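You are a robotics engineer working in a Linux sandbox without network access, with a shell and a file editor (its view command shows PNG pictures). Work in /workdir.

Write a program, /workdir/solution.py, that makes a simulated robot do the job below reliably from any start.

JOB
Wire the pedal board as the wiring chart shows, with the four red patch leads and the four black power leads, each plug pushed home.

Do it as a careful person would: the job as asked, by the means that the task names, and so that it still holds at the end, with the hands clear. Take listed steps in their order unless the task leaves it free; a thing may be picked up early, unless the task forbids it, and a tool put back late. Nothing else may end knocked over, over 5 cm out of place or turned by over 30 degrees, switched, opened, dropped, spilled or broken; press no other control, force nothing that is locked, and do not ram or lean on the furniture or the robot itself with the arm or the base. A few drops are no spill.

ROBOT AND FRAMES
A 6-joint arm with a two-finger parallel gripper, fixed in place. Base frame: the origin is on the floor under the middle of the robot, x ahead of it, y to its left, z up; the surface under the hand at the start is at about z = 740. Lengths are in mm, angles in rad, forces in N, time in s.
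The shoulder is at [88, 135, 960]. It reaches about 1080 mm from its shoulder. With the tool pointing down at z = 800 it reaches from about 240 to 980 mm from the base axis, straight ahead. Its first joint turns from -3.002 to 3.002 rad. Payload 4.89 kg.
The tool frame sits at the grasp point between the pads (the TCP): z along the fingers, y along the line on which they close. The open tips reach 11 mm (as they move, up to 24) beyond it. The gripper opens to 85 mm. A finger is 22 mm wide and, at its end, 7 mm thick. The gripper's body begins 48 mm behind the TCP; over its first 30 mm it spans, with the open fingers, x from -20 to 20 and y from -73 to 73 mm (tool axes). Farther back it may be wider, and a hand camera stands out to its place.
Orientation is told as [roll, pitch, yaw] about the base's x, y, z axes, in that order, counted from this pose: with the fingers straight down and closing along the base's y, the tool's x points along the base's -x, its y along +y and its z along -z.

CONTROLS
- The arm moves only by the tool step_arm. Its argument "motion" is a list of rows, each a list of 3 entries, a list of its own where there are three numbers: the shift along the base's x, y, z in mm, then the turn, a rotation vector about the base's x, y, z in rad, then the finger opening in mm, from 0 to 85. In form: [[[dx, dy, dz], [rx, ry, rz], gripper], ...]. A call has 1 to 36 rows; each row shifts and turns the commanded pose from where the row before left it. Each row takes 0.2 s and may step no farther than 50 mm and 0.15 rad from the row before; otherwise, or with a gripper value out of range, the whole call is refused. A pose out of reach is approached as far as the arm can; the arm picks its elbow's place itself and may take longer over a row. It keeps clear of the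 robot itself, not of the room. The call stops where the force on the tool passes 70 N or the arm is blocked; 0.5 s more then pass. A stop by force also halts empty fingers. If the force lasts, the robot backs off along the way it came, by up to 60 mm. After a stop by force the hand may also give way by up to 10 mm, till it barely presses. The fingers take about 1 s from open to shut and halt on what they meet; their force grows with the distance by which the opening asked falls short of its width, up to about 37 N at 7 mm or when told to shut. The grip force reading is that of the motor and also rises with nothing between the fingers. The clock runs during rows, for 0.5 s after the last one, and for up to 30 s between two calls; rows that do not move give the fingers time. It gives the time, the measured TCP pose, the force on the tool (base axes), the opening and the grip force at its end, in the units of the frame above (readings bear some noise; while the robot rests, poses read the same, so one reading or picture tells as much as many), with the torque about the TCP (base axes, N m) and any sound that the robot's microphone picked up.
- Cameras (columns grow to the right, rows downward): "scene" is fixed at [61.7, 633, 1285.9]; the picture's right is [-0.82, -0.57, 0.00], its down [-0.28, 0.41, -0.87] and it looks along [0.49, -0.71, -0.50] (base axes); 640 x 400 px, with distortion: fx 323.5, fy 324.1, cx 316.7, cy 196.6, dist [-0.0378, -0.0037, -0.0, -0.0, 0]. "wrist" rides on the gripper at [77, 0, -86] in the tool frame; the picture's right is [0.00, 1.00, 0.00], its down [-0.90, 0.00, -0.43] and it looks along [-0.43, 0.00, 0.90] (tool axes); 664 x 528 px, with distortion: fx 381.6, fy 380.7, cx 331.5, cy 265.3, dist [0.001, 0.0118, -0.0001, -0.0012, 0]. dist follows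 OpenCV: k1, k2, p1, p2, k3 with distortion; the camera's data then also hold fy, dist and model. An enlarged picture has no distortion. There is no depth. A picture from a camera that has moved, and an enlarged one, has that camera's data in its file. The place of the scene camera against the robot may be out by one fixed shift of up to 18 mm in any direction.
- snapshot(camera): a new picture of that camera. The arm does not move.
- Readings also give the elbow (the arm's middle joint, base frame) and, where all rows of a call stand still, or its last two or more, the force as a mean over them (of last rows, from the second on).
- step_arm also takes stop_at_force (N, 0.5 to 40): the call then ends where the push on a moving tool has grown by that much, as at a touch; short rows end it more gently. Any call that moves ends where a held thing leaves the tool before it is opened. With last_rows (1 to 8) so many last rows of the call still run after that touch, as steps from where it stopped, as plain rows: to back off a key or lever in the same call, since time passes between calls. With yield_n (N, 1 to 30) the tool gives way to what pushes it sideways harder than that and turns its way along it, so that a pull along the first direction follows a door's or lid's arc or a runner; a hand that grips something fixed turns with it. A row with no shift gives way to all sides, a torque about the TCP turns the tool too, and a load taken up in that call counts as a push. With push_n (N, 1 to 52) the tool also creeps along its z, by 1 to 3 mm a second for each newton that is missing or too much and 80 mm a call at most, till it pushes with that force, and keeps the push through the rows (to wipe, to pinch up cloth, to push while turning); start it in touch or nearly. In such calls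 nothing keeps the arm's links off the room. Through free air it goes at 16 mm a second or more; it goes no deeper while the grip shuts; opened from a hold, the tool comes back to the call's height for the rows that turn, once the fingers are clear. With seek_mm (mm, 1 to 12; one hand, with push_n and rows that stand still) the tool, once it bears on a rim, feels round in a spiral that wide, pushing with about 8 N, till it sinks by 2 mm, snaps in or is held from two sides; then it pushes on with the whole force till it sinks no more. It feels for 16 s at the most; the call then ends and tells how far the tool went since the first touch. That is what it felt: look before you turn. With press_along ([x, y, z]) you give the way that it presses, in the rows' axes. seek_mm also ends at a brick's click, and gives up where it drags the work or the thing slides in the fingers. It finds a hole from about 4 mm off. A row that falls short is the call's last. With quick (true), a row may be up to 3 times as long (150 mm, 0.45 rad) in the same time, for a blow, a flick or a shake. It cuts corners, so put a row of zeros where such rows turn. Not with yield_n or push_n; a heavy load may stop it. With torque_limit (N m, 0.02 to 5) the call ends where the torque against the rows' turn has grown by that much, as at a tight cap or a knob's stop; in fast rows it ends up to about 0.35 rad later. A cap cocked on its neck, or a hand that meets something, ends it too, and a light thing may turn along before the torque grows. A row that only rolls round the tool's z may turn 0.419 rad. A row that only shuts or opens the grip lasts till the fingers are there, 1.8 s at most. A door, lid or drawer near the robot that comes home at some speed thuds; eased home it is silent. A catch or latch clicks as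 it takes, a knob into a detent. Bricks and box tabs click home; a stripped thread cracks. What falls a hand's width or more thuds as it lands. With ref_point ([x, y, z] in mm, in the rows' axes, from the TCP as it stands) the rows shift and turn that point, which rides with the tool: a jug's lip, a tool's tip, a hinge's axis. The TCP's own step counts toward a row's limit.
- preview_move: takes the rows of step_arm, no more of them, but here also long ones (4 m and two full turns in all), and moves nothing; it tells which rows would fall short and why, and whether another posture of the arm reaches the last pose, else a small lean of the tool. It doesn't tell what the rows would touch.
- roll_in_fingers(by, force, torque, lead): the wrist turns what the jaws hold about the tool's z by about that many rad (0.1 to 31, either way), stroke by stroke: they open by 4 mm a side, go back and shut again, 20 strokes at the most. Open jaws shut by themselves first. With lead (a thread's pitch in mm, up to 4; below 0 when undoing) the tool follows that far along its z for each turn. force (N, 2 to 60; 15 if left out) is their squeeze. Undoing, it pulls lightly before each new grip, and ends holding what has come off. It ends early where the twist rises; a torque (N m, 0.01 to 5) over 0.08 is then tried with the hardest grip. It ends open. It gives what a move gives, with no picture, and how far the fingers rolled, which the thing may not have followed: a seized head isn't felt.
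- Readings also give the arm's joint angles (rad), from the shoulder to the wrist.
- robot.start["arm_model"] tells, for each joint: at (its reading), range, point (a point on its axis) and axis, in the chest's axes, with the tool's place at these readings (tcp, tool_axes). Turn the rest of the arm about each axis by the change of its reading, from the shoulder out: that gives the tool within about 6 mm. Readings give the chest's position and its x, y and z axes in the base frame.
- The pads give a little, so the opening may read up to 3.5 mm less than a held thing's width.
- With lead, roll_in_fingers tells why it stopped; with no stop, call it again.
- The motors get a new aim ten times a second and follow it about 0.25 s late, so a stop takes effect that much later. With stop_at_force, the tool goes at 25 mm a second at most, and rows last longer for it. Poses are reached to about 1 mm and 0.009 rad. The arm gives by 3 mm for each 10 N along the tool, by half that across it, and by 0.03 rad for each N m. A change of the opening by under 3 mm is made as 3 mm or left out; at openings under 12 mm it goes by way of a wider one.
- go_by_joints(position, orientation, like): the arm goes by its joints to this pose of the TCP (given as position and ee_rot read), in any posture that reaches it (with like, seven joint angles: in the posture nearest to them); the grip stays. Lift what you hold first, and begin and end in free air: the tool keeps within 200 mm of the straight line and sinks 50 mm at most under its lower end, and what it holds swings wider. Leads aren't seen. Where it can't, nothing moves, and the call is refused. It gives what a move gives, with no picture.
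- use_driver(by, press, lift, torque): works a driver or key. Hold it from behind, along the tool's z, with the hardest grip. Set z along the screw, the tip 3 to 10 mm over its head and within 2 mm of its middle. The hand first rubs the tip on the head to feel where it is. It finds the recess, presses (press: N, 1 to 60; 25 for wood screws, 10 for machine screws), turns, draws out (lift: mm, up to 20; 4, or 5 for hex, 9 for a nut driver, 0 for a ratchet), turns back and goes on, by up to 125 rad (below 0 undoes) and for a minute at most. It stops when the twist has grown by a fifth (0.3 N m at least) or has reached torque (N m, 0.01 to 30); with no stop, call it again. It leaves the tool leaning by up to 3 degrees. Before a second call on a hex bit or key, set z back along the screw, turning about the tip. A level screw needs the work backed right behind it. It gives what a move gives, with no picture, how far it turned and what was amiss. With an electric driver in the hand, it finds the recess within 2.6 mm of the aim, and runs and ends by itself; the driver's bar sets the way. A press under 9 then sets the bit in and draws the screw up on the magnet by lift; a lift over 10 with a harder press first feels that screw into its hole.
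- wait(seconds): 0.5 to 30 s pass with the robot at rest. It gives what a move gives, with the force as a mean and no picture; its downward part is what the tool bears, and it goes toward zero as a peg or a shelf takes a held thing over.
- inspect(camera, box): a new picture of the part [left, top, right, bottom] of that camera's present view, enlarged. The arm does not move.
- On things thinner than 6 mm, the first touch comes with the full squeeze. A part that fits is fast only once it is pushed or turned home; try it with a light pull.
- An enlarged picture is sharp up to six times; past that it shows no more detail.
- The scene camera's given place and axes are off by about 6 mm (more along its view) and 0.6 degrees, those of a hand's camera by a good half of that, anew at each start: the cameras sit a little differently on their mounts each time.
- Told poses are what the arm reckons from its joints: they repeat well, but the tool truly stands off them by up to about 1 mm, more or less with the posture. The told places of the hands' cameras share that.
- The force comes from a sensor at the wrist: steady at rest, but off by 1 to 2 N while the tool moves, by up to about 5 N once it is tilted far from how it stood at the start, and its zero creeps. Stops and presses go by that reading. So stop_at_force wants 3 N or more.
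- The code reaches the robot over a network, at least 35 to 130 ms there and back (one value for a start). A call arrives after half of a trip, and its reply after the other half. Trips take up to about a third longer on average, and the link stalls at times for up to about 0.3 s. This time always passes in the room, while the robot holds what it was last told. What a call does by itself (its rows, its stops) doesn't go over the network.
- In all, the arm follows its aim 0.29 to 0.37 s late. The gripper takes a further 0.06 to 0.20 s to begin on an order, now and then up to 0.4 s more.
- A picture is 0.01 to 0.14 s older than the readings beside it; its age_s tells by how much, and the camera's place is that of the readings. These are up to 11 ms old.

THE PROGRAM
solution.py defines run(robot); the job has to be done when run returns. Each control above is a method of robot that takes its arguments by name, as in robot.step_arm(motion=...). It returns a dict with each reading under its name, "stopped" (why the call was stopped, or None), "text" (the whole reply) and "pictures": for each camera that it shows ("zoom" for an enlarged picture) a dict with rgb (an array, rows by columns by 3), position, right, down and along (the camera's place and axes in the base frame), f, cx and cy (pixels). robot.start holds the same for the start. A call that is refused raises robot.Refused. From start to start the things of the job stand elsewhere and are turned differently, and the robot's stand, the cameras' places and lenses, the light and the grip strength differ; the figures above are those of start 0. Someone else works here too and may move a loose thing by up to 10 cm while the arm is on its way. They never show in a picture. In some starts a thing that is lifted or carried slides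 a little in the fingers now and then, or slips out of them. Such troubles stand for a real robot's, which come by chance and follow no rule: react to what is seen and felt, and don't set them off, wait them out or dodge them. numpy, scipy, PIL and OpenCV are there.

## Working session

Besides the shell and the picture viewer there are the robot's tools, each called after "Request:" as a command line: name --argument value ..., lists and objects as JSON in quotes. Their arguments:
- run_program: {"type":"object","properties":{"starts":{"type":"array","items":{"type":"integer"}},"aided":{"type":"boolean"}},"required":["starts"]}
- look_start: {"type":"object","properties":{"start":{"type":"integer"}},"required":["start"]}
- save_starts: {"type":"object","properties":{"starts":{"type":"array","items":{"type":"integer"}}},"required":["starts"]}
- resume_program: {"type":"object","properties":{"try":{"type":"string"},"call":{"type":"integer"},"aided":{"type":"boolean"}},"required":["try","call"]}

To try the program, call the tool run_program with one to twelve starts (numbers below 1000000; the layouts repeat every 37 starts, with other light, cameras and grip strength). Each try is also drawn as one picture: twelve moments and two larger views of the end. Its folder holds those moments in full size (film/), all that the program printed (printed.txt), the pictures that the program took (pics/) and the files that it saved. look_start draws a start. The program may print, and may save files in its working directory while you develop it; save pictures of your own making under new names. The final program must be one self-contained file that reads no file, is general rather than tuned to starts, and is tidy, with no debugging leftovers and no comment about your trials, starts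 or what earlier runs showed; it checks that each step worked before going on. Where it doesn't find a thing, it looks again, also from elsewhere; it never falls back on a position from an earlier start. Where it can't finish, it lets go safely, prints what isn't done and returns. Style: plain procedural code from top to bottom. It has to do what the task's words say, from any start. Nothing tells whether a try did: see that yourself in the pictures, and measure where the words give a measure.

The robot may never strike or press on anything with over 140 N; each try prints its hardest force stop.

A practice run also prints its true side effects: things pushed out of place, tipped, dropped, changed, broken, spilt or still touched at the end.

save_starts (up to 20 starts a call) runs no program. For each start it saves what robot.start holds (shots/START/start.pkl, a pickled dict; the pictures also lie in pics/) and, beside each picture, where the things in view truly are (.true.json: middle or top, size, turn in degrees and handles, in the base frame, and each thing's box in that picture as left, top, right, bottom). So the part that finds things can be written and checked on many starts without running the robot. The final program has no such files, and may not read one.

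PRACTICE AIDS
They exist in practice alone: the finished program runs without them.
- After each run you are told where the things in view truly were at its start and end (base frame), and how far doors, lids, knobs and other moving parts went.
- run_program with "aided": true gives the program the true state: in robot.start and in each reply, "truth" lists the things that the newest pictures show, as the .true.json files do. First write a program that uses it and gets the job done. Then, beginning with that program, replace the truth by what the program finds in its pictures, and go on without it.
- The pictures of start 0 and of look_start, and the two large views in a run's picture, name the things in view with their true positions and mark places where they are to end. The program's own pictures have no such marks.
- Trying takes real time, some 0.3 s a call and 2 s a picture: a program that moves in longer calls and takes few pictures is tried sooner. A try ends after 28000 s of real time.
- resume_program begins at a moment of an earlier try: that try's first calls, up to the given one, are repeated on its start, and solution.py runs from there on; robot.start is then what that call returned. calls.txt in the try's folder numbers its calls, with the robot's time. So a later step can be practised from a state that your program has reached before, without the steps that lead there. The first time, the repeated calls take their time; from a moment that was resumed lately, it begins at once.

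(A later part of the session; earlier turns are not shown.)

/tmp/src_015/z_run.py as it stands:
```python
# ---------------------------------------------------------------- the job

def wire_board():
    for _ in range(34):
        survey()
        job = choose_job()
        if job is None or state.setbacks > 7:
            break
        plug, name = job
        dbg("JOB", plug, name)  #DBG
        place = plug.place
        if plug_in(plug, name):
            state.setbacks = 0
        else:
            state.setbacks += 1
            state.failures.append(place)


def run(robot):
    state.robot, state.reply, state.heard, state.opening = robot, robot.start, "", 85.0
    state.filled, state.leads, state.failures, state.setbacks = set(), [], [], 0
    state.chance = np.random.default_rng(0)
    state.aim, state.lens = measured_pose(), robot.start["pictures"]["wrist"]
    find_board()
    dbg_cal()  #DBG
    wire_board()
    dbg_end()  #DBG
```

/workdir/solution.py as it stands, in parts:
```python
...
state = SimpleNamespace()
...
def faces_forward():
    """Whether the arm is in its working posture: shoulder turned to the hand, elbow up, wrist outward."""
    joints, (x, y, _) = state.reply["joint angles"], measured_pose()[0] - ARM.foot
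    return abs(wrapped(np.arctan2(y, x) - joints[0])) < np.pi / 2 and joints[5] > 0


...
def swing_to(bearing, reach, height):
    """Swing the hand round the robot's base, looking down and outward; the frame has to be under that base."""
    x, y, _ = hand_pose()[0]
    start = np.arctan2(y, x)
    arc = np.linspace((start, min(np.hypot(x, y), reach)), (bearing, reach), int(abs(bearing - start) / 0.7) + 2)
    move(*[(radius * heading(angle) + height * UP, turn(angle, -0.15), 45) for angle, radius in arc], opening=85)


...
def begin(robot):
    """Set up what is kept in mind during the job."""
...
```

```bash
cd /workdir && cat src/a_head.py src/b_motion.py src/z_run.py
```

```text
"""Wire the pedal board: red leads from each OUT to the next IN, black ones from the supply."""
import itertools
from types import SimpleNamespace

import cv2
import numpy as np
from scipy import ndimage
from scipy.optimize import least_squares
from scipy.spatial.transform import Rotation

UP = np.array([0.0, 0.0, 1.0])

# Each socket: the plug it takes, and its place along the board (mm left of the supply's middle).
SOCKETS = {
    "AMP IN": ("red", 322),
    "DELAY OUT": ("red", 251), "DELAY 9V": ("black", 220), "DELAY IN": ("red", 189),
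    "CHORUS OUT": ("red", 147), "CHORUS 9V": ("black", 116), "CHORUS IN": ("red", 85),
    "SUPPLY 4": ("black", 45), "SUPPLY 3": ("black", 15),
    "SUPPLY 2": ("black", -15), "SUPPLY 1": ("black", -45),
    "PHASE OUT": ("red", -85), "PHASE 9V": ("black", -116), "PHASE IN": ("red", -147),
    "DRIVE OUT": ("red", -189), "DRIVE 9V": ("black", -220), "DRIVE IN": ("red", -251),
}
CHART = [
    ("DRIVE OUT", "PHASE IN"), ("PHASE OUT", "CHORUS IN"),
    ("CHORUS OUT", "DELAY IN"), ("DELAY OUT", "AMP IN"),
    ("SUPPLY 1", "DRIVE 9V"), ("SUPPLY 2", "PHASE 9V"),
    ("SUPPLY 3", "CHORUS 9V"), ("SUPPLY 4", "DELAY 9V"),
]
MATES = dict(CHART + [link[::-1] for link in CHART])
# Lengths and radii of a lead's parts. A plug's place is the middle of its body's front face; the fingers hold it so
# far behind that and lean back to keep the hand off the amp. Its pin goes in so far unresisted; pushed on, it dips.
SHAPES = {
    "red": SimpleNamespace(pin=30.0, body=30.0, sleeve=10.0, cable=285.0, pin_radius=3.2, radius=7.0,
                           sleeve_radii=(4.7, 3.1), cable_radius=2.5, hold=17.0, lean=-0.22, free=17.0, dip=1.0),
    "black": SimpleNamespace(pin=10.0, body=26.0, sleeve=10.0, cable=305.0, pin_radius=2.75, radius=5.75,
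                             sleeve_radii=(4.4, 2.3), cable_radius=1.75, hold=16.0, lean=-0.14, free=5.0, dip=1.8),
}
BENCH_Z = 740.0
SOCKET_HEIGHT = 35.0
HOME_DEPTH = 1.1        # how far beyond a socket's rim the body of a plug that is home ends
PEDAL_HEIGHT = 56.0
CARRY_HEIGHT = 57.0
ARM = SimpleNamespace(foot=(60.0, 0.0, 960.0), offset=134.0, span=817.0, wrist=100.0, hand=242.0)
GIVE = 0.3              # how far the arm gives for each newton with which it pushes a plug
FINGER_REACH = 24.3     # from the TCP to the tips of nearly shut fingers
FINGER_HALF_WIDTH = 11.0
FINGER_PLAY = 2.5       # between an open finger and what it is about to grip

# The board's frame has its origin on the bench under the middle of the supply's front face:
# x into the sockets, y along the board to the left, z up. All work is done in that frame.
state = SimpleNamespace()


class Trouble(Exception):
    """The job can't go on."""


# ---------------------------------------------------------------- moving the hand

def turn(yaw, pitch=0.0, roll=0.0):
    """The hand's attitude as a matrix; a pitch below zero points the fingers ahead."""
    return Rotation.from_euler("xyz", [roll, pitch, yaw]).as_matrix()


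def heading(yaw, pitch=0.0):
    """Unit vectors for yaws and upward pitches."""
    yaw, pitch = np.broadcast_arrays(yaw, pitch)
    return np.stack([np.cos(yaw) * np.cos(pitch), np.sin(yaw) * np.cos(pitch), np.sin(pitch)], -1)


def wrapped(angle):
    return (angle + np.pi) % (2 * np.pi) - np.pi


def measured_pose():
    """The TCP's place and attitude by the last reading, in the base frame."""
    roll, pitch, yaw = state.reply["ee_rot"]
    return np.array(state.reply["position"]), turn(yaw, pitch, roll)


def hand_pose():
    """The TCP's place and attitude by the last reading, in the board's frame."""
    place, attitude = measured_pose()
    return (place - state.origin) @ state.axes, state.axes.T @ attitude


def felt_force():
    """The force on the tool by the last reading, in the board's axes."""
    return np.array(state.reply.get("mean force", state.reply["ft_force"])) @ state.axes


def in_reach(place, attitude):
    """Whether the arm gets the hand into a pose without stretching out fully."""
    up = state.axes @ attitude[:, 2]
    wrist = state.origin + state.axes @ place + ARM.hand * up - ARM.foot
    side = heading(np.arctan2(wrist[1], wrist[0]) + np.arccos(ARM.offset / np.hypot(*wrist[:2])))
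    link = np.cross(side, up)
    return np.linalg.norm(wrist - ARM.offset * side - ARM.wrist * link / np.linalg.norm(link)) < ARM.span - 12


def way_to_arm(place):
    """The level direction from a place to the arm's foot."""
    way = ((ARM.foot - state.origin) @ state.axes - place) * [1, 1, 0]
    return way / np.linalg.norm(way)


def within_reach(place, attitude):
    """A pose in free air, drawn along the board toward the arm as far as need be."""
    places = [place + step * way_to_arm(place) * [0, 1, 0] for step in range(0, 250, 10)]
    return next((nearer for nearer in places if in_reach(nearer, attitude)), place), attitude


def send(rows, **options):
    """Run rows of step_arm; tells whether all of them ran."""
    for first in range(0, len(rows), 36):
        state.reply = state.robot.step_arm(motion=rows[first:first + 36], **options)
        state.heard += str(state.reply.get("heard", ""))
        if state.reply["stopped"] or "out of reach" in state.reply["text"]:
            state.aim = measured_pose()
            return False
    return True


def move(*legs, opening=None, rest=1, **options):
    """Go through legs of (place, attitude, mm a row) in straight lines; tells whether it arrived."""
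    if opening is not None:
        state.opening = float(opening)
    rows = []
    for place, attitude, pace in legs:
        start, facing = state.aim
        shift = state.origin + state.axes @ place - start
        swing = Rotation.from_matrix(state.axes @ attitude @ facing.T).as_rotvec()
        count = int(max(np.linalg.norm(shift) / pace, np.linalg.norm(swing) / 0.13)) + 1
        share = np.linspace(0, 1, count + 1)[:, None]
        # The arm takes rows to 0.1 mm and 0.001 rad, so they are rounded without adding up errors.
        shifts, swings = np.round(share * shift, 1), np.round(share * swing, 3)
        rows += [[a.tolist(), b.tolist(), state.opening]
                 for a, b in zip(np.diff(shifts, axis=0), np.diff(swings, axis=0))]
        state.aim = start + shifts[-1], Rotation.from_rotvec(swings[-1]).as_matrix() @ facing
    return send(rows + [[[0, 0, 0], [0, 0, 0], state.opening]] * rest, **options)


def go(place, attitude, opening):
    """Go to a pose in free air, or as near as can be, and bring the reckoned aim in line with where the hand rests."""
    move((*within_reach(place, attitude), 45), opening=opening, rest=2)
    (aim, facing), (place, attitude) = state.aim, measured_pose()
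    swing = Rotation.from_matrix(attitude @ facing.T).as_rotvec()
    share = 1.0 if np.linalg.norm(place - aim) > 2 or np.linalg.norm(swing) > 0.02 else 0.35
    state.aim = aim + share * (place - aim), Rotation.from_rotvec(share * swing).as_matrix() @ facing


def feel_along(*poses):
    """Go slowly through poses of (place, attitude), unless something resists twice; tells whether it arrived."""
    return all(any(move((*pose, 5), rest=0, stop_at_force=4.5) for _ in range(2)) for pose in poses)


def set_fingers(opening):
    move(opening=opening, rest=3)


# ---------------------------------------------------------------- the job

def doubtful_sockets():
    """Filled sockets whose lead has never been seen to run to the right place, and might not."""
    doubtful = []
    for kind in SHAPES:
        links = [link for link in CHART if SOCKETS[link[0]][0] == kind and frozenset(link) not in state.wired]
        if len(links) > 1 or not state.filled.issuperset(sum(links, ())):
            doubtful += [name for link in links for name in link if name in state.filled]
    return doubtful


def wire_board():
    """Put in one plug after another, till all are seen to be home or nothing helps any more."""
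    for _ in range(80):
        survey()
        job, filled = choose_job(), set(state.filled)
        if job and not state.unsure and "pop" not in state.heard:
            place = job[0].place
            dbg("JOB", *job)  #DBG
            plug_in(*job)
            state.failures += [place] * (job[1] not in state.filled)
        else:
            all_home = check_seats()
            doubtful = doubtful_sockets()
            if all_home and not doubtful:
                return
            if doubtful and not job and state.filled == filled:
                unplug(state.chance.choice(doubtful))
        state.setbacks = 0 if state.filled > filled else state.setbacks + 1
        if state.setbacks > 14:
            break
    raise Trouble("no way was found to go on")


def stand_clear():
    """Set down whatever is still held, and lift the hand away without pulling at anything."""
    (x, y, z), attitude = hand_pose()
    if state.opening == 0:
        feel_along(([x, y, FINGER_REACH + 3], attitude))
        set_fingers(20)
    feel_along(([x, y, max(z, 200)], attitude))


def begin(robot):
    """Set up what is kept in mind during the job."""
    state.robot, state.reply, state.lens = robot, robot.start, robot.start["pictures"]["wrist"]
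    state.aim, state.opening = measured_pose(), 85.0    # what the arm and the fingers were last told
    state.heard = ""                # plugs snap as they go home and pop as they come out
    state.mount = np.zeros(6)       # the hand camera's shift and turn on its mount
    state.pedal_tops = []           # how the outer pedals looked when the board was measured
    state.leads = []                # the leads as last seen
    state.filled = set()            # sockets with a plug in them
    state.wired = set()             # links of the chart that a lead was seen to join
    state.pushed_again = []         # sockets whose plug stood out and was pushed on
    state.failures = []             # places of plugs that didn't get into their socket
    state.snags = []                # where a plug was put back because its lead was caught on another
    state.setbacks = 0              # rounds since a plug last went in; the more, the more the grasps are varied
    state.unsure = False            # whether a plug may be stuck short of home
    state.tried_firmly = False      # whether the last plug was gripped to be plugged in, not to be moved aside
    state.chance = np.random.default_rng(0)
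    set_frame([0, 0, BENCH_Z], 0)


def run(robot):
    begin(robot)
    try:
        take_working_posture()
        find_board()
        dbg_cal()  #DBG
        wire_board()
        go_to_lookout()
        print("All eight leads are wired as the chart shows, each plug home.")
    except (Trouble, robot.Refused) as trouble:
        stand_clear()
        left = [" - ".join(link) for link in CHART if frozenset(link) not in state.wired]
        print(f"Stopped: {trouble}. Not seen to be wired: {', '.join(left) or 'none'}.")
    dbg_end()  #DBG
```

```bash
cd /workdir && cat src/i_hand.py
```

```text
# ---------------------------------------------------------------- handling a plug

def let_go(radius):
    """Open the fingers a little and draw them up out of the leads, working free of any loop that catches."""
    set_fingers(min(max(2 * radius, state.reply["width"]) + 2 * FINGER_PLAY, 85))
    place, attitude = hand_pose()
    clear = place + max(110 - place[2], 0) * attitude[:, 2]
    feel_along((clear, attitude))
    for attempt in range(10):
        x, y, z = hand_pose()[0]
        if feel_along(within_reach([min(x, -60), y, max(z, 200)], attitude)):
            return
        dbg("NOTE", "CAUGHT"); dbg("caught", hand_pose()[0], felt_force())  #DBG
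        place = hand_pose()[0] + (15 + 4 * attempt) * heading(2.4 * attempt) - 20 * UP
        feel_along(([min(place[0], -45), place[1], max(place[2], z - 20, 90)], attitude))
    raise Trouble("the hand is caught in a lead")


def come_down(grasp):
    """Bring the open fingers astride a lead, by way of the grasp's entry; tells whether they got there."""
    attitude, entry = grasp.attitude, grasp.place + grasp.entry
    slack = max(0.5 * (grasp.point[2] - grasp.floor), 1.2)
    move((entry + (95 - entry[2]) * attitude[:, 2], attitude, 45), rest=0,
         opening=max(2 * (grasp.radius + FINGER_PLAY), 13))
    stopped = not move((entry + 8 * attitude[:, 2], attitude, 5), (entry, attitude, 2), stop_at_force=4)
    short = hand_pose()[0][2] - entry[2]
    dbg("down", grasp.tilt, grasp.entry, hand_pose()[0] - entry, felt_force(), state.reply["stopped"] is not None)  #DBG
    if short > slack or not grasp.entry.any():
        return short <= slack
    lift = (short + 0.5) * stopped * UP
    if not feel_along((entry + lift, attitude), (grasp.place + grasp.entry * UP + lift, attitude)):
        return False
    if grasp.entry[2]:
        move((grasp.place, attitude, 2), stop_at_force=5)
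        dbg("down2", hand_pose()[0] - grasp.place, felt_force(), state.reply["stopped"] is not None)  #DBG
    return hand_pose()[0][2] - grasp.place[2] <= slack + 0.5


def grip(grasp):
    """Shut the fingers on a lead; tells whether they hold just what was meant."""
    if come_down(grasp):
        set_fingers(0)
        dbg("grip", state.reply["width"], state.reply["grip_force"], felt_force())  #DBG
        sinks_in = 2.8 if grasp.radius < 3.5 else 1.3    # thin things sink into the pads
        if -sinks_in < state.reply["width"] - 2 * grasp.radius < 1.3:
            return True
    let_go(grasp.radius)
    return False


def in_hand(plug):
    """A gripped plug's place and axes in the hand's frame; the fingers have centred it."""
    place, attitude = hand_pose()
    axis = heading(plug.yaw, plug.pitch) @ attitude
    return ((plug.place - place) @ attitude * [1, 0, 1],
            turn(0 if axis[0] > 0 else np.pi, -np.arcsin(axis[2])))


def hand_for(held, place, yaw=0.0):
    """The hand's place and attitude that put a held plug level at a place; far out it rolls toward the arm."""
    for roll in np.copysign(np.arange(0, 0.5, 0.03), -way_to_arm(place)[1]):
        attitude = turn(yaw, 0, roll) @ held[1].T
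        if in_reach(place - attitude @ held[0] + [5, 0, 0], attitude):
            break
    return place - attitude @ held[0], attitude


def carry(plug, grasp, held, place, yaw=0.0):
    """Draw a gripped plug out from under what lies over it and bring it to a place; tells whether it got there.
    If its lead snags on the way, the plug is taken back; unless it got there, it is let go."""
    shape, balls = SHAPES[plug.kind], other_balls(plug)
    start, attitude = hand_pose()
    axes = turn(plug.yaw)
    entry = (grasp.point + grasp.entry - plug.place) @ axes
    ahead, aside, _ = ((balls[:, :3] - plug.place) @ axes).T
    over = (np.abs(aside - entry[1]) < shape.radius + balls[:, 3]) & (ahead > entry[0]) & (ahead < shape.pin + 8)
    back = max((shape.pin + 5 + balls[:, 3] - ahead)[over].max(initial=0),
               (plug.place + axes @ [shape.pin, entry[1], 0])[0] + 9)
    clear = start + axes @ [-back, entry[1], 1]
    end, facing = hand_for(held, place, yaw)
    width = state.reply["width"]
    way = [(clear, attitude), ([*clear[:2], max(end[2], clear[2])], attitude), (end, facing)]
    passed = list(itertools.takewhile(feel_along, way))
    dbg("carried", back, len(passed) == len(way), state.reply["width"], felt_force(), state.reply["stopped"])  #DBG
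    if len(passed) < len(way):
        feel_along(*passed[::-1])
        state.snags = [hand_pose()[0]]
        let_go(shape.radius)
        return False
    if state.reply["width"] < width - 1.5:
        lay_down(plug, held)
        return False
    return True


def lay_down(plug, held, spot=None):
    """Set a held plug down on a spot of the bench, by default a clear one near by, and let it go."""
    here, attitude = hand_pose()
    if state.reply["width"] > 2:
        axis = attitude @ held[1][:, 0]
        plug.place, plug.yaw, plug.pitch = here + attitude @ held[0], np.arctan2(axis[1], axis[0]), 0.0
        spot = spot or free_spot(plug)
        place, attitude = hand_for(held, spot.place, spot.yaw)
        if not feel_along(([*place[:2], max(here[2], place[2])], attitude)):
            here, attitude = hand_pose()
            place[:2] = here[:2]
        feel_along((place + 0.7 * UP, attitude))
    let_go(SHAPES[plug.kind].radius)


def move_aside(plug, cable_only=False):
    """Take a hemmed-in plug wherever it can be got at, and lay it down in the clear."""
    shape, grasp = SHAPES[plug.kind], best_light_grasp(plug, cable_only)
    by_cable = grasp.radius == shape.cable_radius
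    pull = grasp.point - along_plug(plug, -shape.hold)
    spot = free_spot(plug, pull / np.linalg.norm(pull) if by_cable else None)
    dbg("aside", plug, grasp.point, grasp.radius, grasp.floor, spot)  #DBG
    if not grip(grasp):
        return
    if by_cable:
        place, attitude = hand_pose()
        feel_along((place + [*(spot.place - plug.place)[:2], 4], attitude))
        let_go(grasp.radius)
        return
    balls, held = other_balls(plug), in_hand(plug)
    way = np.linspace(plug_balls(plug), plug_balls(spot), 12).reshape(-1, 1, 4)
    near = np.linalg.norm(way[..., :2] - balls[:, :2], axis=2).min(0) < 22
    height = min(balls[near, 2:].sum(1).max(initial=0) + shape.radius + 3, CARRY_HEIGHT)
    if carry(plug, grasp, held, np.r_[spot.place[:2], height], spot.yaw):
        lay_down(plug, held, spot)


def enter_socket(held, name):
    """Bring the pin of a held plug into a socket; gives the hand's pose for the plug at home, or None."""
    shape = shape_for(name)
    home, attitude = hand_for(held, socket_place(name) + shape.dip * UP)
    mouth = home - [shape.pin, 0, 0]
    state.heard = ""
    feel_along((mouth - [4, 0, 0], attitude))
    dbg("before", hand_pose()[0] - home, felt_force(), state.reply["stopped"] is not None)  #DBG
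    move((mouth + [5, 0, 0], attitude, 1.5), stop_at_force=5)
    if 3.5 < hand_pose()[0][0] - mouth[0] < 0.7 * shape.free:
        move((mouth + [shape.free, 0, 0], attitude, 3), stop_at_force=11)
    if hand_pose()[0][0] < mouth[0] + 0.7 * shape.free:
        dbg("rim", hand_pose()[0] - home, felt_force())  #DBG
        move(rest=3, push_n=16, seek_mm=5, press_along=state.axes[:, 0].tolist())
        state.aim = measured_pose()
        dbg("seek", hand_pose()[0] - home, felt_force(), state.heard, state.reply["stopped"])  #DBG
        x, y, z = hand_pose()[0]
        if not mouth[0] + 0.8 * shape.free < x < home[0] + 5 and "snap" not in state.heard:
            state.unsure = not move(([mouth[0] - 10, y, z], attitude, 3), stop_at_force=20)
            feel_along(([mouth[0] - 10, y, z + CARRY_HEIGHT - SOCKET_HEIGHT], attitude))
            return None
        home[1:] = y, z
    return home, attitude


def recover_aim():
    """After a push that was stopped, work out where the arm aims from the force that it still bears."""
    move(rest=2)
    place, attitude = measured_pose()
    state.aim = place - GIVE * felt_force()[0] * state.axes[:, 0], attitude


def push_home(name, home, attitude):
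    """Push a held plug on till it snaps in, and let go; if it binds, back off and push at a slightly other angle."""
    shape = shape_for(name)
    for force, lift, pitch in ((20, 0, 0), (22, 0.3, 0), (24, 0.6, 0.02), (27, -0.6, -0.015), (32, 0.8, 0)):
        if "snap" in state.heard:
            break
        start, facing = max(hand_pose()[0][0] - home[0] - 5, 4 - shape.pin), turn(0, pitch) @ attitude
        if not move((home + [start, 0, lift], facing, 3), (home + [0.7 + GIVE * force, 0, lift], facing, 4),
                    rest=2, stop_at_force=force):
            dbg("stopped", hand_pose()[0] - home, felt_force(), state.reply["stopped"])  #DBG
            recover_aim()
        dbg("push", name, hand_pose()[0] - home, felt_force(), state.reply["torque"], state.heard, state.reply["stopped"] is not None)  #DBG
        home[1:] = hand_pose()[0][1:]
    move((hand_pose()[0] + [GIVE * 20, 0, 0], attitude, 2), rest=2)
    dbg("pressed", hand_pose()[0] - home, felt_force(), state.heard)  #DBG
    move((*hand_pose(), 5))
    state.filled.add(name)
    state.unsure = "snap" not in state.heard
    state.heard = ""
    let_go(shape.radius)


def plug_in(plug, name):
    """Put a loose plug into a socket, or failing that make it easier to get at."""
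    snagged = any(np.linalg.norm(place[:2] - plug.place[:2]) < 45 for place in state.snags)
    found = None if snagged else look_closely(plug)
    if found is None:
        if snagged or failures_at(plug):
            state.snags = []
            move_aside(plug, cable_only=True)
        return
    plug.place, plug.yaw, plug.pitch = found.place, found.yaw, found.pitch
    grasp, crowded = best_firm_grasp(plug, other_balls(plug))
    dbg("crowded", crowded)  #DBG
    state.tried_firmly = crowded < min(1.5 + state.setbacks, 5) and not (state.tried_firmly and failures_at(plug))
    if not state.tried_firmly:
        neighbour = loose_neighbour(plug) if failures_at(plug) % 3 == 1 else None
        move_aside(neighbour or plug)
    elif grip(grasp):
        held = in_hand(plug)
        before = np.array([-SHAPES[plug.kind].pin - 6, SOCKETS[name][1], CARRY_HEIGHT])
        if not carry(plug, grasp, held, before):
            return
        home = enter_socket(held, name)
        if home:
            push_home(name, *home)
            plug.place, plug.socket = socket_place(name), name
        else:
            lay_down(plug, held)


def mark_empty(name):
    state.filled.discard(name)
    state.wired.discard(frozenset((name, MATES[name])))


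def unplug(name):
    """Pull the plug out of a socket and lay it down."""
    plug = next((plug for lead in state.leads for plug in lead.plugs if plug.socket == name), seated_plug(name))
    dbg("NOTE", "UNPLUG " + name)  #DBG
    if grip(firm_grasp(plug)):
        held, (place, attitude) = in_hand(plug), hand_pose()
        place[0] -= SHAPES[plug.kind].pin + 8
        if not move((place, attitude, 3), stop_at_force=25):
            let_go(SHAPES[plug.kind].radius)
            return
        mark_empty(name)
        plug.socket = None
        feel_along((place + (CARRY_HEIGHT - SOCKET_HEIGHT) * UP, attitude))
        lay_down(plug, held)


def check_seats():
    """Look closely at the sockets, and push on any plug that stands out; tells whether all were seen to be home."""
    gaps, station = {}, -np.inf
    for name in sorted(MATES, key=lambda name: SOCKETS[name][1]):
        if SOCKETS[name][1] > station + 36:
            station = min(SOCKETS[name][1] + 32, 300)
            go([-55, station, 140], turn(0, -0.15), 14)
        gap = see_seat(name)
        if gap is None:
            mark_empty(name)
        else:
            gaps[name] = gap
            state.filled.add(name)
    state.unsure, state.heard = False, ""
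    proud = {}
    for name, gap in gaps.items():
        near = sorted(gaps, key=lambda other: abs(SOCKETS[other][1] - SOCKETS[name][1]))[1:5]
        usual = np.median([gaps[other] for other in near] + [0.0])
        if gap - usual > min(0.8 + 0.4 * state.pushed_again.count(name), 1.6):
            proud[name] = gap - usual
    for name, gap in proud.items():
        dbg("NOTE", "GAP %s %.1f" % (name, gap))  #DBG
        if grip(firm_grasp(seated_plug(name, gap))):
            place, attitude = hand_pose()
            past_snap = gap < 2.2 and name not in state.pushed_again
            state.heard = "snap" if past_snap else ""
            push_home(name, place + [gap - HOME_DEPTH, 0, 0.4], attitude)
            state.pushed_again.append(name)
    return len(gaps) == len(MATES) and not proud
```

Request:
run_program --starts '[95,132,354,428,24,61,98,112]'

```text
start 95: the program ran to its end; ended at 835 s after 443 calls; force stops 0; side effects: none; picture: runs/039_start95/film.png
truly, at the start (base frame, mm): red patch lead middle [-25.0, -773.0, 743.0]; red patch plug middle [24.0, -865.0, 747.0], turned -141.0 degrees; red patch plug middle [56.0, -838.0, 747.0], turned -141.0 degrees; black power lead middle [62.0, -747.0, 742.0]; black power plug middle [121.0, -826.0, 746.0], turned -131.0 degrees; black power plug middle [149.0, -794.0, 746.0], turned -131.0 degrees; black power lead middle [114.0, -684.0, 742.0]; black power plug middle [168.0, -768.0, 746.0], turned -135.0 degrees; black power plug middle [198.0, -738.0, 746.0], turned -135.0 degrees; red patch lead middle [137.0, -620.0, 743.0]; red patch plug middle [204.0, -699.0, 747.0], turned -128.0 degrees; red patch plug middle [230.0, -666.0, 747.0], turned -128.0 degrees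; black power lead middle [218.0, -529.0, 742.0]; red patch lead middle [280.0, -497.0, 743.0]; red patch plug middle [339.0, -582.0, 747.0], turned -133.0 degrees; red patch plug middle [368.0, -552.0, 747.0], turned -133.0 degrees
truly, at the end (base frame, mm): red patch lead middle [62.0, -814.0, 764.0]; red patch plug middle [121.0, -899.0, 775.0], turned -133.0 degrees; red patch plug middle [150.0, -869.0, 775.0], turned -133.0 degrees; black power lead middle [130.0, -743.0, 757.0]; black power plug middle [165.0, -841.0, 775.0], turned -134.0 degrees; black power plug middle [235.0, -768.0, 775.0], turned -133.0 degrees; black power lead middle [92.0, -794.0, 759.0]; black power plug middle [94.0, -916.0, 775.0], turned -134.0 degrees; black power plug middle [214.0, -789.0, 775.0], turned -133.0 degrees; red patch lead middle [185.0, -700.0, 763.0]; red patch plug middle [193.0, -824.0, 775.0], turned -134.0 degrees; red patch plug middle [309.0, -701.0, 775.0], turned -133.0 degrees; black power lead middle [221.0, -646.0, 759.0]; black power plug middle [255.0, -746.0, 775.0], turned -134.0 degrees; black power plug middle [325.0, -672.0, 775.0], turned -133.0 degrees; red patch lead middle [293.0, -571.0, 764.0]
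All eight leads are wired as the chart shows, each plug home.

start 132: the program ran to its end; ended at 845 s after 438 calls; force stops 0; side effects: none; picture: runs/039_start132/film.png
truly, at the start (base frame, mm): red patch lead middle [-25.0, -773.0, 743.0]; red patch plug middle [24.0, -865.0, 747.0], turned -141.0 degrees; red patch plug middle [56.0, -838.0, 747.0], turned -141.0 degrees; black power lead middle [62.0, -747.0, 742.0]; black power plug middle [121.0, -826.0, 746.0], turned -131.0 degrees; black power plug middle [149.0, -794.0, 746.0], turned -131.0 degrees; black power lead middle [114.0, -684.0, 742.0]; black power plug middle [168.0, -768.0, 746.0], turned -135.0 degrees; black power plug middle [198.0, -738.0, 746.0], turned -135.0 degrees; red patch lead middle [137.0, -620.0, 743.0]; red patch plug middle [204.0, -699.0, 747.0], turned -128.0 degrees; red patch plug middle [230.0, -666.0, 747.0], turned -128.0 degrees; black power lead middle [218.0, -529.0, 742.0]; black power plug middle [267.0, -615.0, 746.0], turned -139.0 degrees; black power plug middle [298.0, -587.0, 746.0], turned -139.0 degrees; red patch lead middle [280.0, -497.0, 743.0]
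truly, at the end (base frame, mm): red patch lead middle [63.0, -815.0, 764.0]; red patch plug middle [121.0, -900.0, 775.0], turned -133.0 degrees; red patch plug middle [150.0, -869.0, 775.0], turned -133.0 degrees; black power lead middle [130.0, -743.0, 757.0]; black power plug middle [165.0, -841.0, 775.0], turned -134.0 degrees; black power plug middle [235.0, -768.0, 775.0], turned -133.0 degrees; black power lead middle [92.0, -794.0, 759.0]; black power plug middle [94.0, -916.0, 775.0], turned -134.0 degrees; black power plug middle [214.0, -790.0, 775.0], turned -133.0 degrees; red patch lead middle [185.0, -701.0, 763.0]; red patch plug middle [193.0, -824.0, 775.0], turned -134.0 degrees; red patch plug middle [309.0, -701.0, 775.0], turned -133.0 degrees; black power lead middle [221.0, -646.0, 759.0]; black power plug middle [255.0, -746.0, 775.0], turned -134.0 degrees; black power plug middle [325.0, -673.0, 775.0], turned -133.0 degrees; red patch lead middle [293.0, -572.0, 764.0]
All eight leads are wired as the chart shows, each plug home.

start 354: the program ran to its end; ended at 41 s after 73 calls; force stops 0; side effects: none; picture: runs/039_start354/film.png
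truly, at the start (base frame, mm): red patch lead middle [-25.0, -773.0, 743.0]; red patch plug middle [24.0, -865.0, 747.0], turned -141.0 degrees; red patch plug middle [56.0, -838.0, 747.0], turned -141.0 degrees; black power lead middle [62.0, -747.0, 742.0]; black power plug middle [121.0, -826.0, 746.0], turned -131.0 degrees; black power plug middle [149.0, -794.0, 746.0], turned -131.0 degrees; black power lead middle [114.0, -684.0, 742.0]; black power plug middle [168.0, -768.0, 746.0], turned -135.0 degrees; black power plug middle [198.0, -738.0, 746.0], turned -135.0 degrees; red patch lead middle [137.0, -620.0, 743.0]; red patch plug middle [204.0, -699.0, 747.0], turned -128.0 degrees; red patch plug middle [230.0, -666.0, 747.0], turned -128.0 degrees; black power lead middle [218.0, -529.0, 742.0]; black power plug middle [267.0, -615.0, 746.0], turned -139.0 degrees; black power plug middle [298.0, -587.0, 746.0], turned -139.0 degrees; red patch lead middle [280.0, -497.0, 743.0]
truly, at the end (base frame, mm): red patch lead middle [-25.0, -773.0, 743.0]; red patch plug middle [24.0, -865.0, 747.0], turned -141.0 degrees; red patch plug middle [56.0, -838.0, 747.0], turned -141.0 degrees; black power lead middle [62.0, -747.0, 742.0]; black power plug middle [121.0, -826.0, 746.0], turned -131.0 degrees; black power plug middle [149.0, -794.0, 746.0], turned -131.0 degrees; black power lead middle [114.0, -684.0, 742.0]; black power plug middle [168.0, -768.0, 746.0], turned -135.0 degrees; black power plug middle [198.0, -738.0, 746.0], turned -135.0 degrees; red patch lead middle [137.0, -620.0, 743.0]; red patch plug middle [204.0, -699.0, 747.0], turned -128.0 degrees; red patch plug middle [230.0, -666.0, 747.0], turned -128.0 degrees; black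 power lead middle [218.0, -529.0, 742.0]; black power plug middle [267.0, -615.0, 746.0], turned -139.0 degrees; black power plug middle [298.0, -587.0, 746.0], turned -139.0 degrees; red patch lead middle [280.0, -497.0, 743.0]
Stopped: the pedal board wasn't found. Not seen to be wired: DRIVE OUT - PHASE IN, PHASE OUT - CHORUS IN, CHORUS OUT - DELAY IN, DELAY OUT - AMP IN, SUPPLY 1 - DRIVE 9V, SUPPLY 2 - PHASE 9V, SUPPLY 3 - CHORUS 9V, SUPPLY 4 - DELAY 9V.

start 428: the program ran to its end; ended at 44 s after 73 calls; force stops 0; side effects: none; picture: runs/039_start428/film.png
truly, at the start (base frame, mm): red patch lead middle [-24.0, -773.0, 743.0]; red patch plug middle [24.0, -865.0, 747.0], turned -141.0 degrees; red patch plug middle [56.0, -838.0, 747.0], turned -141.0 degrees; black power lead middle [62.0, -747.0, 742.0]; black power plug middle [121.0, -826.0, 746.0], turned -131.0 degrees; black power plug middle [149.0, -794.0, 746.0], turned -131.0 degrees; black power lead middle [114.0, -684.0, 742.0]; black power plug middle [168.0, -768.0, 746.0], turned -135.0 degrees; black power plug middle [198.0, -738.0, 746.0], turned -135.0 degrees; red patch lead middle [138.0, -620.0, 743.0]; red patch plug middle [204.0, -699.0, 747.0], turned -128.0 degrees; red patch plug middle [230.0, -666.0, 747.0], turned -128.0 degrees; black power lead middle [218.0, -529.0, 742.0]; black power plug middle [267.0, -615.0, 746.0], turned -139.0 degrees; black power plug middle [298.0, -587.0, 746.0], turned -139.0 degrees; red patch lead middle [280.0, -497.0, 743.0]
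truly, at the end (base frame, mm): red patch lead middle [-24.0, -773.0, 743.0]; red patch plug middle [24.0, -865.0, 747.0], turned -141.0 degrees; red patch plug middle [56.0, -838.0, 747.0], turned -141.0 degrees; black power lead middle [62.0, -747.0, 742.0]; black power plug middle [121.0, -826.0, 746.0], turned -131.0 degrees; black power plug middle [149.0, -794.0, 746.0], turned -131.0 degrees; black power lead middle [114.0, -684.0, 742.0]; black power plug middle [168.0, -768.0, 746.0], turned -135.0 degrees; black power plug middle [198.0, -738.0, 746.0], turned -135.0 degrees; red patch lead middle [138.0, -620.0, 743.0]; red patch plug middle [204.0, -699.0, 747.0], turned -128.0 degrees; red patch plug middle [230.0, -666.0, 747.0], turned -128.0 degrees; black power lead middle [218.0, -529.0, 742.0]; black power plug middle [267.0, -615.0, 746.0], turned -139.0 degrees; black power plug middle [298.0, -587.0, 746.0], turned -139.0 degrees; red patch lead middle [280.0, -497.0, 743.0]
Stopped: the pedal board wasn't found. Not seen to be wired: DRIVE OUT - PHASE IN, PHASE OUT - CHORUS IN, CHORUS OUT - DELAY IN, DELAY OUT - AMP IN, SUPPLY 1 - DRIVE 9V, SUPPLY 2 - PHASE 9V, SUPPLY 3 - CHORUS 9V, SUPPLY 4 - DELAY 9V.

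start 24: the program ran to its end; ended at 900 s after 451 calls; force stops 0; side effects: none; picture: runs/039_start24/film.png
truly, at the start (base frame, mm): red patch lead middle [473.0, -807.0, 743.0]; red patch plug middle [575.0, -788.0, 747.0], turned -68.0 degrees; red patch plug middle [559.0, -749.0, 747.0], turned -68.0 degrees; black power lead middle [507.0, -685.0, 742.0]; black power plug middle [603.0, -708.0, 746.0], turned -91.0 degrees; black power plug middle [604.0, -666.0, 746.0], turned -91.0 degrees; black power lead middle [500.0, -606.0, 742.0]; black power plug middle [597.0, -630.0, 746.0], turned -92.0 degrees; black power plug middle [598.0, -588.0, 746.0], turned -92.0 degrees; red patch lead middle [503.0, -519.0, 743.0]; red patch plug middle [605.0, -539.0, 747.0], turned -89.0 degrees; red patch plug middle [604.0, -497.0, 747.0], turned -89.0 degrees; black power lead middle [506.0, -458.0, 742.0]; black power plug middle [605.0, -461.0, 746.0], turned -79.0 degrees; black power plug middle [597.0, -419.0, 746.0], turned -79.0 degrees; red patch lead middle [502.0, -356.0, 743.0]
truly, at the end (base frame, mm): red patch lead middle [581.0, -725.0, 764.0]; red patch plug middle [683.0, -742.0, 775.0], turned -87.0 degrees; red patch plug middle [681.0, -700.0, 775.0], turned -87.0 degrees; black power lead middle [576.0, -626.0, 757.0]; black power plug middle [671.0, -669.0, 775.0], turned -88.0 degrees; black power plug middle [667.0, -568.0, 775.0], turned -87.0 degrees; black power lead middle [586.0, -689.0, 760.0]; black power plug middle [676.0, -773.0, 775.0], turned -89.0 degrees; black power plug middle [668.0, -598.0, 775.0], turned -87.0 degrees; red patch lead middle [584.0, -558.0, 763.0]; red patch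 plug middle [678.0, -638.0, 775.0], turned -88.0 degrees; red patch plug middle [671.0, -468.0, 775.0], turned -87.0 degrees; black power lead middle [570.0, -494.0, 759.0]; black power plug middle [666.0, -538.0, 775.0], turned -88.0 degrees; black power plug middle [661.0, -437.0, 775.0], turned -87.0 degrees; red patch lead middle [567.0, -391.0, 762.0]
All eight leads are wired as the chart shows, each plug home.

start 61: the program ran to its end; ended at 863 s after 446 calls; force stops 0; side effects: none; picture: runs/039_start61/film.png
truly, at the start (base frame, mm): red patch lead middle [473.0, -807.0, 743.0]; red patch plug middle [575.0, -788.0, 747.0], turned -68.0 degrees; red patch plug middle [559.0, -749.0, 747.0], turned -68.0 degrees; black power lead middle [507.0, -685.0, 742.0]; black power plug middle [603.0, -708.0, 746.0], turned -91.0 degrees; black power plug middle [604.0, -666.0, 746.0], turned -91.0 degrees; black power lead middle [500.0, -606.0, 742.0]; black power plug middle [597.0, -630.0, 746.0], turned -92.0 degrees; black power plug middle [598.0, -588.0, 746.0], turned -92.0 degrees; red patch lead middle [503.0, -519.0, 743.0]; red patch plug middle [605.0, -539.0, 747.0], turned -89.0 degrees; red patch plug middle [604.0, -497.0, 747.0], turned -89.0 degrees; black power lead middle [506.0, -458.0, 742.0]; black power plug middle [605.0, -461.0, 746.0], turned -79.0 degrees; black power plug middle [597.0, -419.0, 746.0], turned -79.0 degrees; red patch lead middle [502.0, -356.0, 743.0]
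truly, at the end (base frame, mm): red patch lead middle [581.0, -725.0, 764.0]; red patch plug middle [682.0, -742.0, 775.0], turned -87.0 degrees; red patch plug middle [680.0, -700.0, 775.0], turned -87.0 degrees; black power lead middle [576.0, -628.0, 757.0]; black power plug middle [671.0, -669.0, 775.0], turned -87.0 degrees; black power plug middle [666.0, -568.0, 775.0], turned -87.0 degrees; black power lead middle [586.0, -689.0, 760.0]; black power plug middle [675.0, -773.0, 775.0], turned -88.0 degrees; black power plug middle [668.0, -599.0, 775.0], turned -87.0 degrees; red patch lead middle [583.0, -558.0, 763.0]; red patch plug middle [678.0, -638.0, 775.0], turned -88.0 degrees; red patch plug middle [670.0, -468.0, 775.0], turned -87.0 degrees; black power lead middle [569.0, -494.0, 759.0]; black power plug middle [665.0, -538.0, 775.0], turned -88.0 degrees; black power plug middle [660.0, -438.0, 775.0], turned -87.0 degrees; red patch lead middle [566.0, -392.0, 762.0]
All eight leads are wired as the chart shows, each plug home.

start 98: the program ran to its end; ended at 883 s after 455 calls; force stops 0; side effects: none; picture: runs/039_start98/film.png
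truly, at the start (base frame, mm): red patch lead middle [473.0, -807.0, 743.0]; red patch plug middle [575.0, -788.0, 747.0], turned -68.0 degrees; red patch plug middle [559.0, -749.0, 747.0], turned -68.0 degrees; black power lead middle [507.0, -685.0, 742.0]; black power plug middle [603.0, -708.0, 746.0], turned -91.0 degrees; black power plug middle [604.0, -666.0, 746.0], turned -91.0 degrees; black power lead middle [500.0, -606.0, 742.0]; black power plug middle [597.0, -630.0, 746.0], turned -92.0 degrees; black power plug middle [598.0, -588.0, 746.0], turned -92.0 degrees; red patch lead middle [503.0, -519.0, 743.0]; red patch plug middle [605.0, -539.0, 747.0], turned -89.0 degrees; red patch plug middle [604.0, -497.0, 747.0], turned -89.0 degrees; black power lead middle [506.0, -458.0, 742.0]; black power plug middle [605.0, -461.0, 746.0], turned -79.0 degrees; black power plug middle [597.0, -419.0, 746.0], turned -79.0 degrees; red patch lead middle [502.0, -356.0, 743.0]
truly, at the end (base frame, mm): red patch lead middle [581.0, -725.0, 764.0]; red patch plug middle [682.0, -742.0, 775.0], turned -87.0 degrees; red patch plug middle [681.0, -700.0, 775.0], turned -87.0 degrees; black power lead middle [576.0, -627.0, 757.0]; black power plug middle [671.0, -669.0, 775.0], turned -88.0 degrees; black power plug middle [666.0, -569.0, 775.0], turned -87.0 degrees; black power lead middle [586.0, -690.0, 760.0]; black power plug middle [676.0, -773.0, 775.0], turned -88.0 degrees; black power plug middle [668.0, -599.0, 775.0], turned -87.0 degrees; red patch lead middle [583.0, -558.0, 763.0]; red patch plug middle [678.0, -638.0, 775.0], turned -88.0 degrees; red patch plug middle [670.0, -468.0, 775.0], turned -87.0 degrees; black power lead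 middle [569.0, -494.0, 759.0]; black power plug middle [665.0, -538.0, 775.0], turned -87.0 degrees; black power plug middle [660.0, -438.0, 775.0], turned -87.0 degrees; red patch lead middle [566.0, -392.0, 762.0]
All eight leads are wired as the chart shows, each plug home.

start 112: the program ran to its end; ended at 836 s after 422 calls; force stops 0; side effects: none; picture: runs/039_start112/film.png
truly, at the start (base frame, mm): red patch lead middle [525.0, -763.0, 743.0]; red patch plug middle [629.0, -762.0, 747.0], turned -78.0 degrees; red patch plug middle [620.0, -721.0, 747.0], turned -78.0 degrees; black power lead middle [499.0, -590.0, 743.0]; black power plug middle [580.0, -648.0, 746.0], turned -114.0 degrees; black power plug middle [595.0, -609.0, 746.0], turned -112.0 degrees; black power lead middle [567.0, -569.0, 742.0]; black power plug middle [665.0, -586.0, 746.0], turned -87.0 degrees; black power plug middle [662.0, -544.0, 746.0], turned -87.0 degrees; red patch lead middle [552.0, -450.0, 743.0]; red patch plug middle [646.0, -492.0, 747.0], turned -102.0 degrees; red patch plug middle [655.0, -451.0, 747.0], turned -102.0 degrees; black power lead middle [572.0, -385.0, 742.0]; black power plug middle [667.0, -413.0, 746.0], turned -95.0 degrees; black power plug middle [670.0, -372.0, 746.0], turned -95.0 degrees; red patch lead middle [517.0, -293.0, 743.0]
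truly, at the end (base frame, mm): red patch lead middle [614.0, -658.0, 765.0]; red patch plug middle [714.0, -682.0, 775.0], turned -91.0 degrees; red patch plug middle [715.0, -640.0, 775.0], turned -91.0 degrees; black power lead middle [617.0, -568.0, 763.0]; black power plug middle [708.0, -609.0, 775.0], turned -91.0 degrees; black power plug middle [710.0, -508.0, 775.0], turned -91.0 degrees; black power lead middle [626.0, -608.0, 763.0]; black power plug middle [705.0, -712.0, 775.0], turned -92.0 degrees; black power plug middle [709.0, -538.0, 775.0], turned -91.0 degrees; red patch lead middle [629.0, -490.0, 761.0]; red patch plug middle [717.0, -577.0, 775.0], turned -92.0 degrees; red patch plug middle [721.0, -408.0, 775.0], turned -91.0 degrees; black power lead middle [619.0, -425.0, 758.0]; black power plug middle [711.0, -478.0, 775.0], turned -92.0 degrees; black power plug middle [713.0, -377.0, 775.0], turned -91.0 degrees; red patch lead middle [622.0, -323.0, 764.0]
All eight leads are wired as the chart shows, each plug home.
```

```bash
cd /workdir && head -c 2500 runs/039_start354/calls.txt; echo; head -c 1500 runs/039_start354/printed.txt; ls runs/039_start354; cat postures.py; cat src/zz_dbg.py
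```

```text
1 0.9 s step_arm
2 1.0 s snapshot
3 1.9 s step_arm
4 2.0 s snapshot
5 3.0 s step_arm
6 3.1 s snapshot
7 4.2 s step_arm
8 4.3 s snapshot
9 5.3 s step_arm
10 5.4 s snapshot
11 6.4 s step_arm
12 6.5 s snapshot
13 7.5 s step_arm
14 7.5 s snapshot
15 8.5 s step_arm
16 8.7 s snapshot
17 9.7 s step_arm
18 9.8 s snapshot
19 10.8 s step_arm
20 10.9 s snapshot
21 11.9 s step_arm
22 12.0 s snapshot
23 13.0 s step_arm
24 13.1 s snapshot
25 14.1 s step_arm
26 14.2 s snapshot
27 15.1 s step_arm
28 15.3 s snapshot
29 16.2 s step_arm
30 16.4 s snapshot
31 17.3 s step_arm
32 17.4 s snapshot
33 18.4 s step_arm
34 18.5 s snapshot
35 19.5 s step_arm
36 19.6 s snapshot
37 20.6 s step_arm
38 20.7 s snapshot
39 21.8 s step_arm
40 21.9 s snapshot
41 22.8 s step_arm
42 22.9 s snapshot
43 23.9 s step_arm
44 24.1 s snapshot
45 25.0 s step_arm
46 25.2 s snapshot
47 26.1 s step_arm
48 26.2 s snapshot
49 27.2 s step_arm
50 27.3 s snapshot
51 28.3 s step_arm
52 28.4 s snapshot
53 29.4 s step_arm
54 29.5 s snapshot
55 30.5 s step_arm
56 30.6 s snapshot
57 31.6 s step_arm
58 31.7 s snapshot
59 32.7 s step_arm
60 33.0 s snapshot
61 34.0 s step_arm
62 34.1 s snapshot
63 35.1 s step_arm
64 35.2 s snapshot
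65 36.2 s step_arm
66 36.3 s snapshot
67 37.2 s step_arm
68 37.3 s snapshot
69 38.3 s step_arm
70 38.4 s snapshot
71 39.4 s step_arm
72 39.5 s snapshot
73 40.5 s step_arm

Stopped: the pedal board wasn't found. Not seen to be wired: DRIVE OUT - PHASE IN, PHASE OUT - CHORUS IN, CHORUS OUT - DELAY IN, DELAY OUT - AMP IN, SUPPLY 1 - DRIVE 9V, SUPPLY 2 - PHASE 9V, SUPPLY 3 - CHORUS 9V, SUPPLY 4 - DELAY 9V.
calls.txt
film
film.png
log.pkl
log.txt
pics
printed.txt
solution.py
import glob,pickle,numpy as np,sys
n=0
for f in sorted(glob.glob('shots/*/start.pkl'),key=lambda f:(int(f.split('/')[1])%37,int(f.split('/')[1]))):
    s=int(f.split('/')[1]);d=pickle.load(open(f,'rb'));n+=1
    j=d['joint angles']
    if len(sys.argv)>1 and s>=int(sys.argv[1]) or abs(j[5]-1.57)>.3 or j[1]>1 or j[1]<-1: print(s%37,s,np.round(d['position']),np.round(d['ee_rot'],2),np.round(j,2),np.round(d['elbow']))
print(n,list(d))


DBG = dict(log=[], pics=0, surveys=0, text=[])
def _fmt(a):
    if isinstance(a, SimpleNamespace) and hasattr(a, 'yaw'): return '<%s %s y%.2f p%.2f %s>' % (a.kind, np.round(a.place, 1), a.yaw, a.pitch, a.socket or '')
    if isinstance(a, np.ndarray): return np.array2string(a, precision=2, suppress_small=True) if a.size < 9 else '..'
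    if isinstance(a, (float, np.floating)): return '%.2f' % a
    if isinstance(a, (tuple, list)): return '(' + ' '.join(map(_fmt, a)) + ')'
    if isinstance(a, SimpleNamespace): return '.'
    return str(a)
def dbg(*a):
    import copy
    DBG['log'].append((DBG['pics'],) + copy.deepcopy(a))
    with open('log.txt', 'a') as f: f.write('%5.0f p%d ' % (state.reply['time'], DBG['pics']) + ' '.join(map(_fmt, a)) + '\n')
def dbg_cal():
    import pickle
    pickle.dump((state.origin, state.axes, state.mount), open('cal.pkl', 'wb')); dbg('cal', state.origin, state.mount)
def dbg_survey(maps, leads):
    import pickle
    dbg('SURVEY', DBG['surveys'], len(leads), [round(l.misfit) for l in leads], SimpleNamespace(leads=leads, old=state.leads, filled=state.filled, colour=state.bench_colour, edge=state.front_edge, cal=(state.origin, state.axes, state.mount)))
    cv2.imwrite('s%02d.jpg' % DBG['surveys'], draw_survey(maps, leads)[..., ::-1]); DBG['surveys'] += 1
    pickle.dump(DBG['log'], open('log.pkl', 'wb'))
def dbg_end():
    import pickle
    dbg('END', len(state.filled))
    pickle.dump(DBG['log'], open('log.pkl', 'wb'))
_enlarged = enlarged
def enlarged(box):
    DBG['pics'] += 1
    return _enlarged(box)
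def draw_survey(maps,leads,sc=1.0):
    im=np.clip(maps['rgb']*(100/state.bench_colour[0]),0,255).astype(np.uint8)[::-1,::-1].copy()
    if sc!=1: im=cv2.resize(im,None,fx=sc,fy=sc,interpolation=cv2.INTER_CUBIC)
    eye=maps['eye']
    def px(P):
        P=np.atleast_2d(P);q=eye[:2]+(P[:,:2]-eye[:2])*((eye[2]-5)/(eye[2]-P[:,2]))[:,None]
        return np.round(np.column_stack([MAP_Y[-1]-q[:,1],MAP_X[-1]-q[:,0]])*sc*16).astype(np.int32)
    cols=[(0,255,255),(255,255,0),(0,255,0),(255,0,255)]
    for k,l in enumerate(leads):
        c=cols[k%4]
        for q in px(l.cable): cv2.circle(im,tuple(q),10,c,-1,cv2.LINE_AA,4)
        q=px(l.cable[len(l.cable)//2])[0]//16
        cv2.putText(im,'%.0f'%getattr(l,'misfit',0),(q[0]-5,q[1]+15),0,.4,c)
        for p in l.plugs:
            sh=SHAPES[p.kind];q=px(along_plug(p,np.array([-sh.body,0])))
            cv2.line(im,tuple(q[0]),tuple(q[1]),c,1,cv2.LINE_AA,4)
            if hasattr(p,'likeness'):cv2.putText(im,'%.0f'%(100*p.likeness),(q[1][0]//16+6,q[1][1]//16),0,.35,(255,255,255))
    return im[int(30*sc):int(-30*sc),int(90*sc):int(-110*sc)]
```

View /workdir/runs/039_start354/film.png

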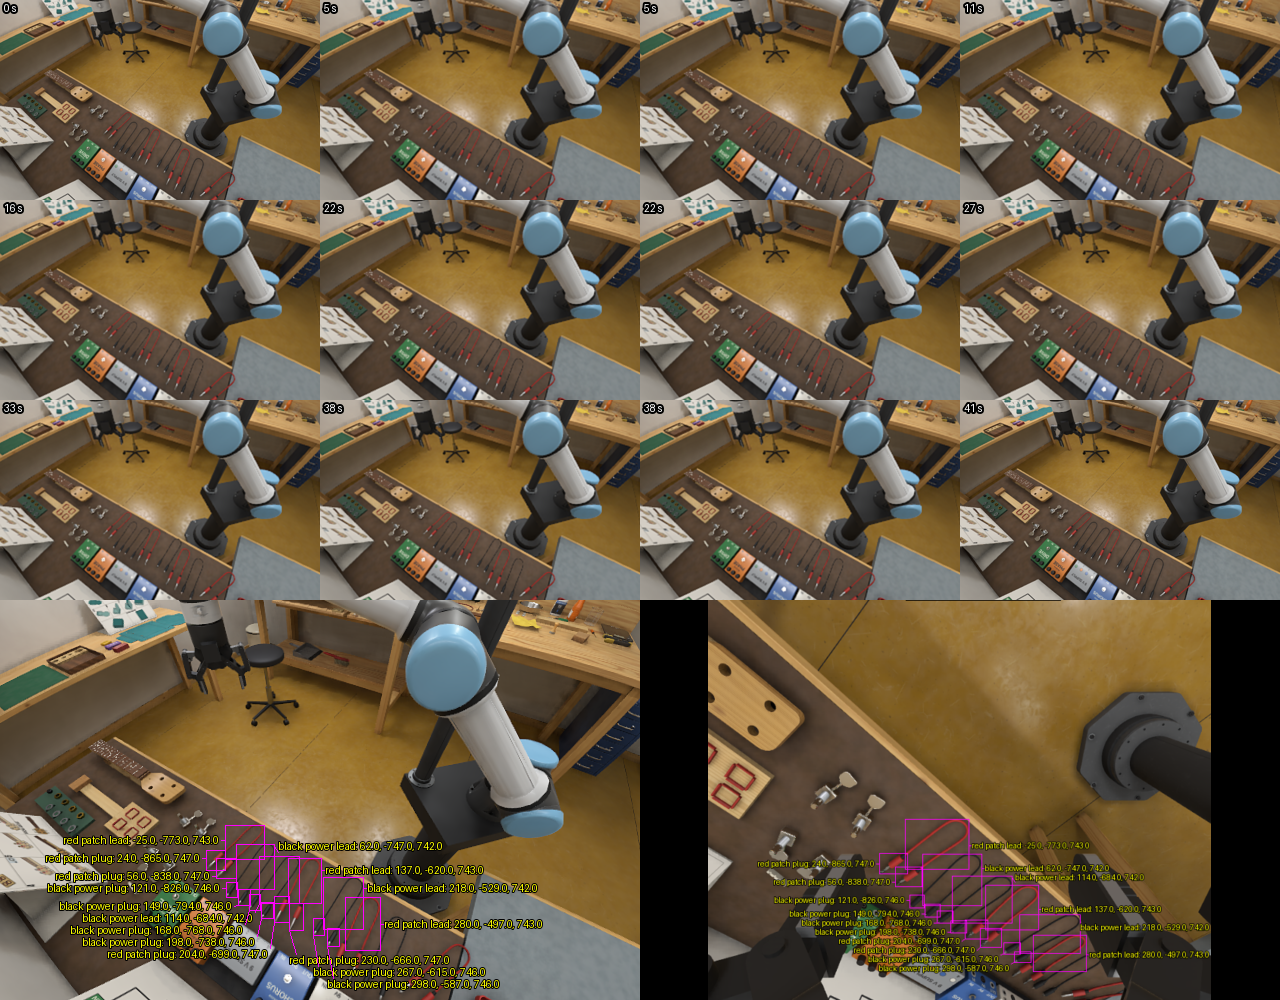

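```bash
cd /workdir && python postures.py && cp solution.py /tmp/dbg_build.py && cat >> solution.py <<'EOF'


def run(robot):
    begin(robot)
    print(robot.start['position'], robot.start['ee_rot'], robot.start['joint angles'], faces_forward())
    print([(j['range']) for j in robot.start['arm_model']['joints']] if 'joints' in robot.start['arm_model'] else robot.start['arm_model'])
    swing_to(-0.7, 700, 400)
    print(state.reply['text'])
    swing_to(-1.1, 700, 400)
    print(state.reply['text'])
EOF
```

```text
21 95 [-137. -363. 1115.] [0. 0. 0.] [ 1.4  -1.54  0.    1.38 -0.17  1.57  1.4 ] [ -18. -418.  971.]
21 132 [-166. -351. 1116.] [-0.  0.  0.] [ 1.33 -1.54  0.    1.36 -0.18  1.57  1.33] [ -50. -410.  972.]
21 206 [-129. -366. 1116.] [0. 0. 0.] [ 1.42 -1.54  0.    1.38 -0.17  1.57  1.42] [  -9. -419.  971.]
21 280 [-167. -350. 1115.] [ 0.  0. -0.] [ 1.32 -1.54  0.    1.36 -0.18  1.57  1.32] [ -51. -410.  972.]
60 ['stopped', 'text', 'time', 'position', 'ee_rot', 'ft_force', 'torque', 'width', 'grip_force', 'joint angles', 'elbow', 'chest position', 'chest axes', 'pictures', 'arm_model']
```

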